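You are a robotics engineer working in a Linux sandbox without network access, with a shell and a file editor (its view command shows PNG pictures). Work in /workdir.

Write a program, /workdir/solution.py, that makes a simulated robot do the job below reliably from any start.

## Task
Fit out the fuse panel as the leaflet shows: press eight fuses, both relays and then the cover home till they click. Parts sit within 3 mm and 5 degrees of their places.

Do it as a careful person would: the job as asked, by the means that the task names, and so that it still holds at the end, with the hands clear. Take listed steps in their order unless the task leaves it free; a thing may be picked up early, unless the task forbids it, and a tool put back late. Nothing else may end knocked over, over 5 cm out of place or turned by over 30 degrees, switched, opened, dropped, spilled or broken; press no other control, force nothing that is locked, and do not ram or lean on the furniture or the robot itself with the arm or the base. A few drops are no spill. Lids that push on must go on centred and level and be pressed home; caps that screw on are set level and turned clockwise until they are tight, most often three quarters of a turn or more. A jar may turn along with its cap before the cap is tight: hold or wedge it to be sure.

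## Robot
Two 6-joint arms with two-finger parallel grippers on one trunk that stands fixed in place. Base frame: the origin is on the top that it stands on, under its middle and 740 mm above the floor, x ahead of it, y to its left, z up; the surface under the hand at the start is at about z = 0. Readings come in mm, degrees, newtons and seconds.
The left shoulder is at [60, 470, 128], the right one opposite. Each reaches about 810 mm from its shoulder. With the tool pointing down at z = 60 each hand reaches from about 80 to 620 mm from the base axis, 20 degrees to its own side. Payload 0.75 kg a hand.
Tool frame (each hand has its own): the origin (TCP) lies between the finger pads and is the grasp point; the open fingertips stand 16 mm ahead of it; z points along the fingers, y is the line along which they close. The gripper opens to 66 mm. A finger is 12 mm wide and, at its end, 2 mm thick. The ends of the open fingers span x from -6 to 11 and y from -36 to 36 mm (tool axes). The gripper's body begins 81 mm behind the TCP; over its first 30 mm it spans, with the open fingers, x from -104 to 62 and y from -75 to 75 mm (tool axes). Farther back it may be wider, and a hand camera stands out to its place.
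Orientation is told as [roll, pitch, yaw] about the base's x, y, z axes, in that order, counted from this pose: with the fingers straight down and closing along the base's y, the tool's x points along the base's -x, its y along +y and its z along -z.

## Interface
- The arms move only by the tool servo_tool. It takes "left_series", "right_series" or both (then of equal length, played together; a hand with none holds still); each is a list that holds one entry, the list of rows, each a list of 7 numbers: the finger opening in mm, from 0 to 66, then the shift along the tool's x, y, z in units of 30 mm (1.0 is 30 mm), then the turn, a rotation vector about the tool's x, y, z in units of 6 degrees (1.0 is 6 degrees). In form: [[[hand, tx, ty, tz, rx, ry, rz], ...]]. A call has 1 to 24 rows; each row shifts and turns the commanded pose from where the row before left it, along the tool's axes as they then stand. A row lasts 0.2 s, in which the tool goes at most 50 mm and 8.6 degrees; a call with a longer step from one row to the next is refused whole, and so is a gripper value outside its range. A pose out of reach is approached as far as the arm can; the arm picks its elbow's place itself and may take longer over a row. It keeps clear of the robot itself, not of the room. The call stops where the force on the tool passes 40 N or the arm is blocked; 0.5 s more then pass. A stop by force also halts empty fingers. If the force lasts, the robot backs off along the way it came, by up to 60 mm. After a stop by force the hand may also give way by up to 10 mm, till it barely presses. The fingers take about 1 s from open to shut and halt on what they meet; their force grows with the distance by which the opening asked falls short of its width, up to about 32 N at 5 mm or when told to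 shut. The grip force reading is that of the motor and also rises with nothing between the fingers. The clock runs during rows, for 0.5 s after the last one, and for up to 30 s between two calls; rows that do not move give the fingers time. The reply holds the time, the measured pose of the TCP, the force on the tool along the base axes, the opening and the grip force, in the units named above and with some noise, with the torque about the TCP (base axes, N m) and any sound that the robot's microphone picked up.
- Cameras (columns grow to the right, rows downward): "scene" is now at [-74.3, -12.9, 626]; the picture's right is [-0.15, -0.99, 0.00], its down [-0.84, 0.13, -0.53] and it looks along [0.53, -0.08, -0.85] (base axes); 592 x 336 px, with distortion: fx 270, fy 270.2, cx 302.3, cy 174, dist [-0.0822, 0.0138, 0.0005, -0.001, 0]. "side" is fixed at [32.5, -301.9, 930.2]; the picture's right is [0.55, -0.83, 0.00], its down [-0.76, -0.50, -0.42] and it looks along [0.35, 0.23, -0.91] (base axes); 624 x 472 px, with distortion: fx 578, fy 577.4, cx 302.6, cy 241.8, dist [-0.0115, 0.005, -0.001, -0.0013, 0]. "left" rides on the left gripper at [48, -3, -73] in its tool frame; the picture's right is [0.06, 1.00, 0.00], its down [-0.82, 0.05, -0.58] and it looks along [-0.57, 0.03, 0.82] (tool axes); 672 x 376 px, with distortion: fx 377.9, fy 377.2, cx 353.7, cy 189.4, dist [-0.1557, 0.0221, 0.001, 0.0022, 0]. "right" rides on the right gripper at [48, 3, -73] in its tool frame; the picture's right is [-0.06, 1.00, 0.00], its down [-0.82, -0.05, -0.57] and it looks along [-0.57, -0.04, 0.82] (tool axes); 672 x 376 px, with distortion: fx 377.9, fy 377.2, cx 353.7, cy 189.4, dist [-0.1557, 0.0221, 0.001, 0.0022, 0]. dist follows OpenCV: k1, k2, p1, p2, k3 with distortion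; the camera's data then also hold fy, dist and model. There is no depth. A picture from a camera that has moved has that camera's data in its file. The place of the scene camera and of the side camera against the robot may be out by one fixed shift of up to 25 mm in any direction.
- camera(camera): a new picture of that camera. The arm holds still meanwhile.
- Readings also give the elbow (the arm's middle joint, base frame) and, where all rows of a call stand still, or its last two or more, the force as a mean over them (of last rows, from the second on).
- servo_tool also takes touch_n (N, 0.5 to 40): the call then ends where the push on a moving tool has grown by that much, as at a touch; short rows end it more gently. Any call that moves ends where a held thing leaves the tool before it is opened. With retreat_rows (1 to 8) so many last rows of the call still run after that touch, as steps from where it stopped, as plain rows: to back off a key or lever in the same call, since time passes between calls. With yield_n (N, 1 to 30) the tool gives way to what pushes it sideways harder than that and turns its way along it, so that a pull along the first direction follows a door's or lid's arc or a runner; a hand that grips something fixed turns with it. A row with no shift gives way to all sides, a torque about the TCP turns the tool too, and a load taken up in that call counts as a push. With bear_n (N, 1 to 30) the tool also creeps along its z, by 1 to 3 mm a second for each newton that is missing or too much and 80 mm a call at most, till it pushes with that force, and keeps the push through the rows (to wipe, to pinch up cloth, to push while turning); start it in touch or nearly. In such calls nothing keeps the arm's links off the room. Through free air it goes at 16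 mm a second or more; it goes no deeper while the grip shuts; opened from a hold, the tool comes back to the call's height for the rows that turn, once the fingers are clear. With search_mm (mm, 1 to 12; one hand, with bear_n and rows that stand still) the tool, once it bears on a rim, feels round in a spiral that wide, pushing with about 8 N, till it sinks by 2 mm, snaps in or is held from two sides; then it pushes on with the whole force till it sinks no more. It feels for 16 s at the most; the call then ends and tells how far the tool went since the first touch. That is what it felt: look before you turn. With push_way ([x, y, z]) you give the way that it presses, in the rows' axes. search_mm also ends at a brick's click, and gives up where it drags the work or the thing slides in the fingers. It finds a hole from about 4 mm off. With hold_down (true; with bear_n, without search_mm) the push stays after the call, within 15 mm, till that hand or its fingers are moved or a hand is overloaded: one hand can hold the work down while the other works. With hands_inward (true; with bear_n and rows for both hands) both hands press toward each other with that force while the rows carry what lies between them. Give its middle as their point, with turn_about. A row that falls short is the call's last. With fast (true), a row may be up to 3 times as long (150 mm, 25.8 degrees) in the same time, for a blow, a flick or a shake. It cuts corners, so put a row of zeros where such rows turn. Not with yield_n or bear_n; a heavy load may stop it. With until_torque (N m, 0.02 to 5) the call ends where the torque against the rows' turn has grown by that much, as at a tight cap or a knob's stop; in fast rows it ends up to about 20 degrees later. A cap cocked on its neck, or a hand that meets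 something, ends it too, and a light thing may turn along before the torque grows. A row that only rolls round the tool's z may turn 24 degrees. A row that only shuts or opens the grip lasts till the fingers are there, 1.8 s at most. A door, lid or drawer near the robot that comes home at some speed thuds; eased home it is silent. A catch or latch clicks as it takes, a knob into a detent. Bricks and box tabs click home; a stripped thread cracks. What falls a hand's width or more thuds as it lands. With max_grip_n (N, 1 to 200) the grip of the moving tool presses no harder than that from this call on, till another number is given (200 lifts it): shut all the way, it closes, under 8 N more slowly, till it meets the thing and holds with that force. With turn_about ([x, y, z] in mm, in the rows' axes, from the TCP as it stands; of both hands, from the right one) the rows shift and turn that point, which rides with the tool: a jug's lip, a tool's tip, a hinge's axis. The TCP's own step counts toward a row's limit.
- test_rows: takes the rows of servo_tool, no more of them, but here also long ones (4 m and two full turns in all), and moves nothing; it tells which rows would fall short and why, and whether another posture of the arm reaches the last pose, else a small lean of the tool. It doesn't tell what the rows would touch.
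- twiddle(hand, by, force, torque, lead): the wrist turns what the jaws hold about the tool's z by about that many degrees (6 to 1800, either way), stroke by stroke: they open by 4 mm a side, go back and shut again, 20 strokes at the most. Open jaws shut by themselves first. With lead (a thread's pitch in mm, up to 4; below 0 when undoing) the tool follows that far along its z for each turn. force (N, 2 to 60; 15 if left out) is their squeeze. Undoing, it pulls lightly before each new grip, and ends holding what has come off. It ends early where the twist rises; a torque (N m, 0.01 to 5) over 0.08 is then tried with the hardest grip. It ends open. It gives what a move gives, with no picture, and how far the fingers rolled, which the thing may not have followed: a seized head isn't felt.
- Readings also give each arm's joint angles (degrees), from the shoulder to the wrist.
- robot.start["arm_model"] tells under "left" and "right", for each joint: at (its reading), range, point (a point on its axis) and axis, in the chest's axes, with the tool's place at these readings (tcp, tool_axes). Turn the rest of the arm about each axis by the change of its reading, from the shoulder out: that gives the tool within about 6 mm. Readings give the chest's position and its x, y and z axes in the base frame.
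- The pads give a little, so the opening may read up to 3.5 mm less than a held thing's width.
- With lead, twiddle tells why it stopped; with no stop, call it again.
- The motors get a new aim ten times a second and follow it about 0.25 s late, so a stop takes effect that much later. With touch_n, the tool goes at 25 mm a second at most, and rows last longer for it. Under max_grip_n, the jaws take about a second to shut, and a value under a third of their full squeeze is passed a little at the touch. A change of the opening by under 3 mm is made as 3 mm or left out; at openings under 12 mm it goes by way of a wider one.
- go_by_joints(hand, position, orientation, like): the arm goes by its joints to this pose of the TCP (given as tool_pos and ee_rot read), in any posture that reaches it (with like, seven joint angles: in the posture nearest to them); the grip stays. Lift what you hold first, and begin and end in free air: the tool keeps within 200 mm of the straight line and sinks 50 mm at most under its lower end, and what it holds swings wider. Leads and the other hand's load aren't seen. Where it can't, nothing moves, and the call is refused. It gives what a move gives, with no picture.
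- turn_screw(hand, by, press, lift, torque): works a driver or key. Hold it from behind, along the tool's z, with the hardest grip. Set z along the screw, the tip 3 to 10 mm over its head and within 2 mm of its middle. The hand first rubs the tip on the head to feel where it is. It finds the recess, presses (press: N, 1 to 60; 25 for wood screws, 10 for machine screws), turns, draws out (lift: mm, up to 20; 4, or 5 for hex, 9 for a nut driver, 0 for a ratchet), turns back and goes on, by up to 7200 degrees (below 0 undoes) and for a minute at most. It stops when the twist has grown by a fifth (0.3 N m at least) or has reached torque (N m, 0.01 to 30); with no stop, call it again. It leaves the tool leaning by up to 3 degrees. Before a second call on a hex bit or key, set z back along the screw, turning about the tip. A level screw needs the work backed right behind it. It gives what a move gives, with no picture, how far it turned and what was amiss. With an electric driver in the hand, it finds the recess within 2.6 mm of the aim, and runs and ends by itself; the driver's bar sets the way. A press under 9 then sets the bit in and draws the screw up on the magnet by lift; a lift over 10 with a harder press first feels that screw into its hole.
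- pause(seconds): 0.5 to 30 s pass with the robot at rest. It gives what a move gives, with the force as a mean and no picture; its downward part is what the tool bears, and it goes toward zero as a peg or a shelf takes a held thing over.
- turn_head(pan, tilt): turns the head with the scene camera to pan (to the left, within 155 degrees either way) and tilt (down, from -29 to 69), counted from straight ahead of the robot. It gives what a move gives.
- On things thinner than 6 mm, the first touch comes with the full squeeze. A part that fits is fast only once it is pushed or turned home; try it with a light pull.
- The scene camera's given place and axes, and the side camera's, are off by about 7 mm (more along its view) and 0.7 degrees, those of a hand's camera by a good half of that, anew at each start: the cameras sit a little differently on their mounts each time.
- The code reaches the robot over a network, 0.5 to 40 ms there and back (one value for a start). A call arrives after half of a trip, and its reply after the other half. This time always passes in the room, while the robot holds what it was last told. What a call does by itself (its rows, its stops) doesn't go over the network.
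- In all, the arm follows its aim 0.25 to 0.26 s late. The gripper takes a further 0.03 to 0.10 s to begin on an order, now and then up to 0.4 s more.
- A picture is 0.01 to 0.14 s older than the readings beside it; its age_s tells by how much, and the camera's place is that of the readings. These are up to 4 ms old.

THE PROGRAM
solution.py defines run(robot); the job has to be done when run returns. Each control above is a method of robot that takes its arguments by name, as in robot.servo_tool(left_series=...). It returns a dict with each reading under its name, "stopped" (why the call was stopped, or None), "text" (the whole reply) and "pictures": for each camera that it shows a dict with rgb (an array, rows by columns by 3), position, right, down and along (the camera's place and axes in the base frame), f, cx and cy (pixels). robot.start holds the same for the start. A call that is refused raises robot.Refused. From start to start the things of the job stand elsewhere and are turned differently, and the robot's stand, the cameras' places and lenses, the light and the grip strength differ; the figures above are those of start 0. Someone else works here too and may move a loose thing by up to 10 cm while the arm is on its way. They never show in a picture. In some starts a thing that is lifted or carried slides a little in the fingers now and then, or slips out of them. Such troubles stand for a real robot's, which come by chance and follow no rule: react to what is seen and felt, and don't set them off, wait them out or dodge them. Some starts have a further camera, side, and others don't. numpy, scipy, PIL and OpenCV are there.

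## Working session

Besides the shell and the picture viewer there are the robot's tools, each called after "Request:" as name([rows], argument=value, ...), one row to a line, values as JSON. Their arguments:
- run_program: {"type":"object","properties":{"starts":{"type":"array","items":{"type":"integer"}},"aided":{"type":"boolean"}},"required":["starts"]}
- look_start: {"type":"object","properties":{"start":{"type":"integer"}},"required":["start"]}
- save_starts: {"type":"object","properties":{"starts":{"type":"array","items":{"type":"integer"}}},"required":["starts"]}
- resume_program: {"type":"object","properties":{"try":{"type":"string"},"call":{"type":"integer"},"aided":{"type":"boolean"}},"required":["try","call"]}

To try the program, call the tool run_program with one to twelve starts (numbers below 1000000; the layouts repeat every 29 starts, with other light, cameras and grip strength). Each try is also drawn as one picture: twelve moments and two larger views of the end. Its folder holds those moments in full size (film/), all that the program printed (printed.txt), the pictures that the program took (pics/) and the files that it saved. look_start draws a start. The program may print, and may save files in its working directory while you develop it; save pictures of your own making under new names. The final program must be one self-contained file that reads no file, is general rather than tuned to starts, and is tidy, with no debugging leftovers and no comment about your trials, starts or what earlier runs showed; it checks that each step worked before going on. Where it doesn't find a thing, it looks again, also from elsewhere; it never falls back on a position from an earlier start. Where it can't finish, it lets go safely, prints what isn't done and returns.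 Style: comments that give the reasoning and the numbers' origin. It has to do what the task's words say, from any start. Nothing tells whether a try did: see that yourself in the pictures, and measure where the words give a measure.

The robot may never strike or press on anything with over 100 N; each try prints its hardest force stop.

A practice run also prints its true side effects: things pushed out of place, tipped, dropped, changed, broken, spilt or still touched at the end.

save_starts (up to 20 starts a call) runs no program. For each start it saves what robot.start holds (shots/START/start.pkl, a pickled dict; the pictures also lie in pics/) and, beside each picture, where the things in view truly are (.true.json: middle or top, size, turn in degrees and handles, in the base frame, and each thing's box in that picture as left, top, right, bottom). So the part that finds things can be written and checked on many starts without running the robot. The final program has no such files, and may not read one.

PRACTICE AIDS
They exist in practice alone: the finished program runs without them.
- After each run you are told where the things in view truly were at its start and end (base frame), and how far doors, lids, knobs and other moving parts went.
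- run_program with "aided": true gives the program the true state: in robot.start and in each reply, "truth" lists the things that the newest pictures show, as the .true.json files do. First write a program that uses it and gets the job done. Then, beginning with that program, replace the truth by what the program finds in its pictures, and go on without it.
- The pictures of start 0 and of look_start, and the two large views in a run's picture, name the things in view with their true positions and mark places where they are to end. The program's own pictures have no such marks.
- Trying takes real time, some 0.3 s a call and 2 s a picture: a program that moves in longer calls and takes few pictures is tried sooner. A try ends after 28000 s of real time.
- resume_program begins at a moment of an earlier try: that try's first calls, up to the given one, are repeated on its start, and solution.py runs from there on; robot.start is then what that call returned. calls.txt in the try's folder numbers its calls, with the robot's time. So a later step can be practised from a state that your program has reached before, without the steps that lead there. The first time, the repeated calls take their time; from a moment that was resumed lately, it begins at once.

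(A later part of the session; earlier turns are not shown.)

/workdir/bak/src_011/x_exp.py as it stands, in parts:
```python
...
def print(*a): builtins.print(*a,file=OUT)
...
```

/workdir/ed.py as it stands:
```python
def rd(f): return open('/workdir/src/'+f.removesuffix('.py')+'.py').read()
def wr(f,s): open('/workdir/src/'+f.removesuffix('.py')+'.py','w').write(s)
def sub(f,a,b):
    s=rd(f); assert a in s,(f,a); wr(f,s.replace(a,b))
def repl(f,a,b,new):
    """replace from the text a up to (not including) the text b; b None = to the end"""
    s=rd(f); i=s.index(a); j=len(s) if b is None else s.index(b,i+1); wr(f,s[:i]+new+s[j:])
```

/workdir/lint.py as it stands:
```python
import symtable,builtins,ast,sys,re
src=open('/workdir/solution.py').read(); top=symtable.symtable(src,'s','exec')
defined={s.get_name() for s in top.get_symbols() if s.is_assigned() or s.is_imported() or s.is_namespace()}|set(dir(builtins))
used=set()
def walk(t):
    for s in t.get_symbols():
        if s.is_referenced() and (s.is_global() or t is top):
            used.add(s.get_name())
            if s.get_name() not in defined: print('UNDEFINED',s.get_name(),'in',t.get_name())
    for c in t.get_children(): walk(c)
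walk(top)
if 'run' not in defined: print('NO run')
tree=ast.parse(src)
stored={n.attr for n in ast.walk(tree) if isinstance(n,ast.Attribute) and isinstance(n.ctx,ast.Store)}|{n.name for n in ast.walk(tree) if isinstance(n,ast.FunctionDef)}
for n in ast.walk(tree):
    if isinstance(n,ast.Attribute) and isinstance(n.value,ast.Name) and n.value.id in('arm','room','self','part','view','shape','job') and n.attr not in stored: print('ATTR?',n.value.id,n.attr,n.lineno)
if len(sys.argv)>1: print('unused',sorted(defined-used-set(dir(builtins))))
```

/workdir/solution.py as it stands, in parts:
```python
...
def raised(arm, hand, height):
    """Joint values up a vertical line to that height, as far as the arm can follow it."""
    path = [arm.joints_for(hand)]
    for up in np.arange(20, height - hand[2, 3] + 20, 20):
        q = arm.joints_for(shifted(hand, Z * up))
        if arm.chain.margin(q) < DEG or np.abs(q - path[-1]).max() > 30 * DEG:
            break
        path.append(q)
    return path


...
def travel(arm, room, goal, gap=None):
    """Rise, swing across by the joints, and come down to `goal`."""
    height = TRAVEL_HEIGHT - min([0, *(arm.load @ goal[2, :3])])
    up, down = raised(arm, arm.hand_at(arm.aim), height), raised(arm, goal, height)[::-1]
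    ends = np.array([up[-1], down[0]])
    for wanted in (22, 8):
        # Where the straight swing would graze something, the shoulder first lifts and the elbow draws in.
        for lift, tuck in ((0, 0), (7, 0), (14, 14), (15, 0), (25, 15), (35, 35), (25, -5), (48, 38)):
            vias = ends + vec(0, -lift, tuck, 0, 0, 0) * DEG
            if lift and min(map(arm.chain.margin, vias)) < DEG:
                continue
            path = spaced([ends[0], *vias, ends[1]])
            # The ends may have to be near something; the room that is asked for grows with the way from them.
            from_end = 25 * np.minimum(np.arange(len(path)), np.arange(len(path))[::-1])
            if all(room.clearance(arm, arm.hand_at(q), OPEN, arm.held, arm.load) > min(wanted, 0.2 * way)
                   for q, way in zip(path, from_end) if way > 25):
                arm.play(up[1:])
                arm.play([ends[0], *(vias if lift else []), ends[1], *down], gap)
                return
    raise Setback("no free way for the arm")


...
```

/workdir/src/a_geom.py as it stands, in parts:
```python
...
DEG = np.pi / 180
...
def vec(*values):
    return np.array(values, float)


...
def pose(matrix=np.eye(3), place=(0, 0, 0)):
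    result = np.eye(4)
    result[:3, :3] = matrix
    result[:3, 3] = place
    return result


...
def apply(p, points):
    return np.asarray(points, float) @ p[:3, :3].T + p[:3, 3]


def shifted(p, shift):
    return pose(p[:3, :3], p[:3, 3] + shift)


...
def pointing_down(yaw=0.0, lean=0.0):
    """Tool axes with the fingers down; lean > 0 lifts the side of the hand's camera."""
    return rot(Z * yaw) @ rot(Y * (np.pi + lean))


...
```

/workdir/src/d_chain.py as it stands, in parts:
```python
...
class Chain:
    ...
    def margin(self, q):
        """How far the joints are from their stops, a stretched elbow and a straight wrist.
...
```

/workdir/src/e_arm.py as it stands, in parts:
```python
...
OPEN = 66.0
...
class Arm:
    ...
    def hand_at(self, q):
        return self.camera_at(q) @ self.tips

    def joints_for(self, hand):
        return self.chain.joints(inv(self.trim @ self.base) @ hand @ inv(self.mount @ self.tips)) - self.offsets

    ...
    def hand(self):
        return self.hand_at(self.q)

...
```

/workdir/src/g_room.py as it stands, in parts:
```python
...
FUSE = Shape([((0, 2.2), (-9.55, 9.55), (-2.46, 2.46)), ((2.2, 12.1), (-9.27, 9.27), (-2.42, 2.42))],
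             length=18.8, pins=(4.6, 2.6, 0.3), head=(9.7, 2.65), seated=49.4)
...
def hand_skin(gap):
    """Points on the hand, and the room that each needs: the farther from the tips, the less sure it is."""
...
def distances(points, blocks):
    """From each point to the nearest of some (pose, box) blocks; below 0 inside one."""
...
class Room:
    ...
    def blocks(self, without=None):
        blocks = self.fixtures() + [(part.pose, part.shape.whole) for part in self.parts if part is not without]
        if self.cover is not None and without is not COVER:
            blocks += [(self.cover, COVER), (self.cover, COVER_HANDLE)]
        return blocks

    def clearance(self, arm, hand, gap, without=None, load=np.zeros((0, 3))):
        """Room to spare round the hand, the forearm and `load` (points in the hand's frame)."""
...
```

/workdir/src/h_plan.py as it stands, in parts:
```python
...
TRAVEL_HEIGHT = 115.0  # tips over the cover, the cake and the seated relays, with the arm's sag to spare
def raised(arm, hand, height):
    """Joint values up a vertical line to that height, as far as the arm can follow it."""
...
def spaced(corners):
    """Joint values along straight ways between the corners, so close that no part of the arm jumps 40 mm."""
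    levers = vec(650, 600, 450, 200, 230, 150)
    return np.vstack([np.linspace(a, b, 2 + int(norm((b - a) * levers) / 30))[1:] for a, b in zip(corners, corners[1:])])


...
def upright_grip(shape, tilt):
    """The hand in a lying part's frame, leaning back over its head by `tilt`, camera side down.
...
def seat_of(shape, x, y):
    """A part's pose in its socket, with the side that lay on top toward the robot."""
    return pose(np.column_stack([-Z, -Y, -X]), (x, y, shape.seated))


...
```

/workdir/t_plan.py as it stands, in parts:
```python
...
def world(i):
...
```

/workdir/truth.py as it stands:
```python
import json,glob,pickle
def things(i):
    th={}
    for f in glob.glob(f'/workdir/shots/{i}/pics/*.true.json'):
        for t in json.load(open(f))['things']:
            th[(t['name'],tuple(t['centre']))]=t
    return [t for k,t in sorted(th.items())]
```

```bash
cd /workdir; cat > t_nw.py <<'EOF'
from t_plan import *
def why(arm,room,hand):
    points,needs=hand_skin(OPEN)
    wrist,elbow=apply(hand,(0,0,-216)),apply(arm.base,arm.chain.elbow(arm.joints_for(hand)))
    body=apply(hand,points); P=np.vstack([body,np.linspace(wrist,elbow,9)]); N=np.r_[needs,np.full(9,45)]
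    B=room.blocks(); d=[(distances(P,[b])-N) for b in B]; k=int(np.argmin([x.min() for x in d])); j=d[k].argmin()
    return round(d[k].min()),k,np.array(B[k][1]).ravel().round(),(points[j].round() if j<len(points) else 'fore')
def test(i,side,q,goal):
    arms,room=world(i); arm=[a for a in arms if a.side==side][0]; arm.aim=arm.q=vec(*q)*DEG
    print('hand',arm.hand[:3,3]); goal=goal(arm,room)
    up,down=raised(arm,arm.hand,TRAVEL_HEIGHT+15),raised(arm,goal,TRAVEL_HEIGHT+15)[::-1]
    ends=np.array([up[-1],down[0]]); print((ends/DEG).round(),[arm.hand_at(e)[:3,3] for e in ends],[why(arm,room,arm.hand_at(e)) for e in ends])
    for lift, tuck in ((0, 0), (7, 0), (14, 14), (15, 0), (25, 15), (35, 35), (25, -5), (48, 38)):
        vias = ends + vec(0, -lift, tuck, 0, 0, 0) * DEG
        path = spaced([ends[0], *vias, ends[1]])
        c=[room.clearance(arm,arm.hand_at(q),OPEN) for q in path]; k=np.argmin(c)
        print(lift,tuck,np.round([arm.chain.margin(v)/DEG for v in vias]),len(path),k,np.round(c[:5]),np.round(c[-5:]),why(arm,room,arm.hand_at(path[k])))
test(22,'left',(-34,47,65,-41,94,127),lambda arm,room:shifted(seat_of(FUSE,-17,72)@upright_grip(FUSE,47.5*DEG),vec(17,0,31)))
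for yaw in (0,90,180,270):
  test(6,'right',(72,50,56,30,58,-70),lambda arm,room:pose(pointing_down(yaw*DEG,-30*DEG),(-189,-130,20)))
EOF
python3 t_nw.py
```

```text
hand [ 10.16 153.79  31.61]
[[-34.  41.  57. -43. 105. 117.]
 [-72.  27.  77.  44.  68.  93.]] [array([ 10.16, 153.79, 131.61]), array([ -2.43,  72.  , 136.22])] [(87, 4, array([   0,  170, -210,  210,    0,  301]), array([  35.,   36., -250.])), (72, 30, array([-22.,  22.,  -6.,   6.,  42.,  56.]), array([-140.,  -27., -112.]))]
0 0 [21. 13.] 22 11 [87. 82. 71. 62. 55.] [62. 71. 73. 72. 72.] (32, 16, array([-51.,  51., -94.,  94.,   0.,  40.]), array([-5., 34., -0.]))
7 0 [21. 13.] 26 25 [ 89.  93. 101. 116. 130.] [91. 85. 86. 87. 72.] (72, 30, array([-22.,  22.,  -6.,   6.,  42.,  56.]), array([-140.,  -27., -112.]))
14 14 [21. 13.] 34 26 [87. 85. 83. 83. 83.] [77. 80. 81. 76. 72.] (68, 1, array([-40,  40, -40,  40,   0, 700]), array([-140.,   27., -168.]))
15 0 [21. 13.] 32 31 [ 90.  94. 103. 114. 128.] [83. 85. 86. 87. 72.] (72, 30, array([-22.,  22.,  -6.,   6.,  42.,  56.]), array([-140.,  -27., -112.]))
25 15 [21. 13.] 40 30 [ 87.  87.  90.  94. 101.] [78. 81. 83. 82. 72.] (66, 1, array([-40,  40, -40,  40,   0, 700]), array([-140.,   27., -168.]))
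35 35 [21. 13.] 52 27 [87. 84. 83. 83. 84.] [76. 79. 82. 77. 72.] (59, 9, array([-120,  175,  362,  900,    0,  135]), array([  5., -34.,  -0.]))
25 -5 [21. 13.] 38 28 [ 91.  99. 112. 128. 145.] [83. 86. 87. 87. 72.] (70, 1, array([-40,  40, -40,  40,   0, 700]), array([-140.,   27., -168.]))
48 38 [21. 13.] 60 50 [87. 86. 86. 88. 92.] [77. 80. 82. 80. 72.] (66, 1, array([-40,  40, -40,  40,   0, 700]), array([-140.,   27., -168.]))
hand [-189.48  160.44    8.62]
[[ 72.  47.  35.  26.  79. -58.]
 [ 90.  10. 123. -38.  54. 115.]] [array([-189.48,  160.44,  148.62]), array([-189., -130.,   20.])] [(85, 1, array([-40,  40, -40,  40,   0, 700]), array([-26.,  76., -86.])), (22, 26, array([  0.,  31., -11.,  11.,  -8.,   8.]), array([  8.,  39., -10.]))]
0 0 [ 10. -41.] 35 24 [85. 83. 81. 77. 72.] [ 5.  7. 14. 22. 22.] (-14, 1, array([-40,  40, -40,  40,   0, 700]), array([  35.,   36., -250.]))
7 0 [ 10. -41.] 39 24 [82. 78. 74. 71. 68.] [34. 36. 27. 25. 22.] (-5, 1, array([-40,  40, -40,  40,   0, 700]), array([  35.,   36., -250.]))
14 14 [ 14. -41.] 47 24 [81. 77. 73. 69. 65.] [41. 34. 29. 26. 22.] (12, 1, array([-40,  40, -40,  40,   0, 700]), array([  26.,   76., -118.]))
15 0 [ 10. -41.] 45 24 [82. 77. 73. 68. 64.] [44. 37. 28. 25. 22.] (18, 1, array([-40,  40, -40,  40,   0, 700]), array([  26.,   76., -118.]))
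25 15 [ 14. -41.] 53 24 [81. 76. 71. 67. 63.] [46. 38. 32. 28. 22.] (12, 1, array([-40,  40, -40,  40,   0, 700]), array([  26.,   76., -118.]))
35 35 [ 14. -41.] 65 48 [81. 76. 72. 68. 64.] [43. 36. 29. 26. 22.] (-17, 2, array([ -60,  165, -580, -360,    0,   70]), array([ 18., -51., -36.]))
25 -5 [  5. -41.] 51 8 [81. 77. 71. 66. 56.] [42. 40. 33. 24. 22.] (9, 1, array([-40,  40, -40,  40,   0, 700]), array([-140.,   27., -112.]))
48 38 [ 14. -41.] 73 52 [81. 76. 71. 67. 63.] [45. 38. 32. 28. 22.] (-12, 2, array([ -60,  165, -580, -360,    0,   70]), array([ 12., -45., -23.]))
hand [-189.48  160.44    8.62]
[[ 72.  47.  35.  26.  79. -58.]
 [ 65. -18. 128.  18.  43. -36.]] [array([-189.48,  160.44,  148.62]), array([-189., -130.,  140.])] [(85, 1, array([-40,  40, -40,  40,   0, 700]), array([-26.,  76., -86.])), (99, 1, array([-40,  40, -40,  40,   0, 700]), array([-140.,   27., -112.]))]
0 0 [10. 28.] 36 22 [85. 85. 84. 83. 82.] [96. 96. 97. 99. 99.] (70, 1, array([-40,  40, -40,  40,   0, 700]), array([-26.,  76., -86.]))
7 0 [10. 28.] 40 22 [82. 78. 74. 73. 73.] [95. 99. 99. 99. 99.] (65, 1, array([-40,  40, -40,  40,   0, 700]), array([-26.,  76., -86.]))
14 14 [14. 28.] 48 20 [81. 77. 73. 69. 65.] [103. 101.  99.  99.  99.] (54, 1, array([-40,  40, -40,  40,   0, 700]), array([-26.,  76., -86.]))
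15 0 [10. 28.] 46 8 [82. 77. 73. 68. 64.] [102. 100.  99.  99.  99.] (56, 1, array([-40,  40, -40,  40,   0, 700]), array([-140.,   27., -168.]))
25 15 [14. 28.] 54 14 [81. 76. 71. 67. 63.] [104. 101.  99.  99.  99.] (36, 1, array([-40,  40, -40,  40,   0, 700]), array([-140.,   27., -112.]))
35 35 [14. 15.] 66 15 [81. 76. 72. 68. 64.] [104. 101.  99.  99.  99.] (14, 1, array([-40,  40, -40,  40,   0, 700]), array([-140.,   27., -112.]))
25 -5 [ 5. 28.] 52 8 [81. 77. 71. 66. 56.] [103. 100.  99.  99.  99.] (9, 1, array([-40,  40, -40,  40,   0, 700]), array([-140.,   27., -112.]))
48 38 [14. 12.] 74 19 [81. 76. 71. 67. 63.] [104. 101.  99.  99.  99.] (-10, 1, array([-40,  40, -40,  40,   0, 700]), array([-140.,   27., -112.]))
hand [-189.48  160.44    8.62]
[[  72.   47.   35.   26.   79.  -58.]
 [  57.    9.   98.   25.   90. -127.]] [array([-189.48,  160.44,  148.62]), array([-189., -130.,  140.])] [(85, 1, array([-40,  40, -40,  40,   0, 700]), array([-26.,  76., -86.])), (89, 1, array([-40,  40, -40,  40,   0, 700]), array([-140.,  -27., -112.]))]
0 0 [10. 36.] 25 15 [85. 86. 87. 90. 95.] [67. 71. 79. 89. 89.] (60, 1, array([-40,  40, -40,  40,   0, 700]), array([-140.,   27., -112.]))
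7 0 [10. 36.] 29 16 [82. 78. 74. 76. 79.] [86. 99. 95. 92. 89.] (49, 1, array([-40,  40, -40,  40,   0, 700]), array([-140.,   27., -112.]))
14 14 [14. 36.] 37 18 [81. 77. 73. 69. 65.] [108. 102.  97.  93.  89.] (33, 1, array([-40,  40, -40,  40,   0, 700]), array([-140.,   27., -112.]))
15 0 [10. 36.] 35 17 [82. 77. 73. 68. 64.] [105. 100.  96.  92.  89.] (34, 1, array([-40,  40, -40,  40,   0, 700]), array([-140.,   27., -112.]))
25 15 [14. 36.] 43 18 [81. 76. 71. 67. 63.] [110. 104.  98.  93.  89.] (16, 1, array([-40,  40, -40,  40,   0, 700]), array([-140.,   27., -112.]))
35 35 [14. 36.] 55 21 [81. 76. 72. 68. 64.] [111. 104.  98.  93.  89.] (1, 1, array([-40,  40, -40,  40,   0, 700]), array([-140.,   27., -112.]))
25 -5 [ 5. 36.] 41 15 [81. 77. 71. 66. 56.] [107. 101.  96.  92.  89.] (8, 1, array([-40,  40, -40,  40,   0, 700]), array([-140.,   27., -112.]))
48 38 [14. 36.] 63 19 [81. 76. 71. 67. 63.] [111. 104.  98.  93.  89.] (-10, 1, array([-40,  40, -40,  40,   0, 700]), array([-140.,   27., -112.]))
hand [-189.48  160.44    8.62]
[[ 72.  47.  35.  26.  79. -58.]
 [ 76.  28.  93.  -7.  88. 168.]] [array([-189.48,  160.44,  148.62]), array([-189., -130.,   20.])] [(85, 1, array([-40,  40, -40,  40,   0, 700]), array([-26.,  76., -86.])), (29, 0, array([-55,  55, -55,  55,   0, 130]), array([  26.,  -76., -118.]))]
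0 0 [10.  1.] 29 22 [85. 86. 84. 80. 75.] [10. 21. 28. 29. 29.] (3, 26, array([  0.,  31., -11.,  11.,  -8.,   8.]), array([ 5., 33., -0.]))
7 0 [10.  1.] 33 32 [82. 78. 74. 73. 74.] [34. 34. 31. 29. 29.] (29, 0, array([-55,  55, -55,  55,   0, 130]), array([  26.,  -76., -118.]))
14 14 [14.  1.] 41 39 [81. 77. 73. 69. 65.] [38. 35. 31. 29. 29.] (29, 0, array([-55,  55, -55,  55,   0, 130]), array([  26.,  -76., -118.]))
15 0 [10.  1.] 39 38 [82. 77. 73. 68. 64.] [40. 35. 31. 29. 29.] (29, 0, array([-55,  55, -55,  55,   0, 130]), array([  26.,  -76., -118.]))
25 15 [14.  1.] 47 45 [81. 76. 71. 67. 63.] [42. 34. 30. 29. 29.] (29, 0, array([-55,  55, -55,  55,   0, 130]), array([  26.,  -76., -118.]))
35 35 [14.  1.] 59 15 [81. 76. 72. 68. 64.] [39. 35. 31. 29. 29.] (14, 1, array([-40,  40, -40,  40,   0, 700]), array([-140.,   27., -112.]))
25 -5 [5. 1.] 45 8 [81. 77. 71. 66. 56.] [47. 37. 33. 30. 29.] (9, 1, array([-40,  40, -40,  40,   0, 700]), array([-140.,   27., -112.]))
48 38 [14.  1.] 67 19 [81. 76. 71. 67. 63.] [42. 35. 31. 29. 29.] (-10, 1, array([-40,  40, -40,  40,   0, 700]), array([-140.,   27., -112.]))
```

```bash
cd /workdir; python3 - <<'EOF'
from ed import *
sub('h_plan','''    path = [arm.joints_for(hand)]
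    for up in np.arange(20, height - hand[2, 3] + 20, 20):
        q = arm.joints_for(shifted(hand, Z * up))
        if arm.chain.margin(q) < DEG or np.abs(q - path[-1]).max() > 30 * DEG:
''','''    path = [arm.joints_for(hand)]
    least = min(DEG, arm.chain.margin(path[0]) - DEG)  # a joint that is at its stop already may stay there
    for up in np.arange(20, height - hand[2, 3] + 20, 20):
        q = arm.joints_for(shifted(hand, Z * up))
        if arm.chain.margin(q) < least or np.abs(q - path[-1]).max() > 30 * DEG:
''')
sub('h_plan','''    ends = np.array([up[-1], down[0]])
''','''    ends = np.array([up[-1], down[0]])
    least = min(DEG, min(map(arm.chain.margin, ends)) - DEG)
''')
sub('h_plan','''            if lift and min(map(arm.chain.margin, vias)) < DEG:
''','''            if min(map(arm.chain.margin, vias)) < least:
''')
EOF
cat > build.sh <<'EOF'
#!/bin/bash
# build.sh [x_*.py ...] : debug build;  build.sh final : tidy build
cd /workdir
if [ "$1" = final ]; then cat src/[a-v]_*.py | sed '/#D$/d' > solution.py
else cat src/[a-v]_*.py $(for f in "$@"; do echo src/$f; done) > solution.py; fi
python3 -m py_compile solution.py; python3 lint.py
EOF
grep -n "#D$" src/[a-v]_*.py | grep -v -E "^\S+\s+(dbg|TAG|note)" ; grep -n "#D$" src/[a-v]_*.py | grep -E "look\(\)|fix_by"; ./build.sh x_log.py
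```

```text
src/n_fallen.py:58:    for l in [l for l in LOG if l['kind'] == 'pic'][-len(views):]: l['cover'] = found  #D
src/p_cover.py:70:        arm.look(); note(cover=arm.hand @ arm.in_hand)  #D
src/o_handle.py:231:            TAG[0] = 'up'; shows_seated(part.name, fix_by_words(arm), seat); arm.trim = np.eye(4)  #D
src/o_handle.py:236:        dbg('  MISSED', proud, misses[-1], likeliest_slot(misses)); arm.look()  #D
src/p_cover.py:70:        arm.look(); note(cover=arm.hand @ arm.in_hand)  #D
src/q_job.py:152:        dbg('RESULT cover'); arm.look()  #D
ATTR? arm __dict__ 2126
ATTR? room __dict__ 2128
```

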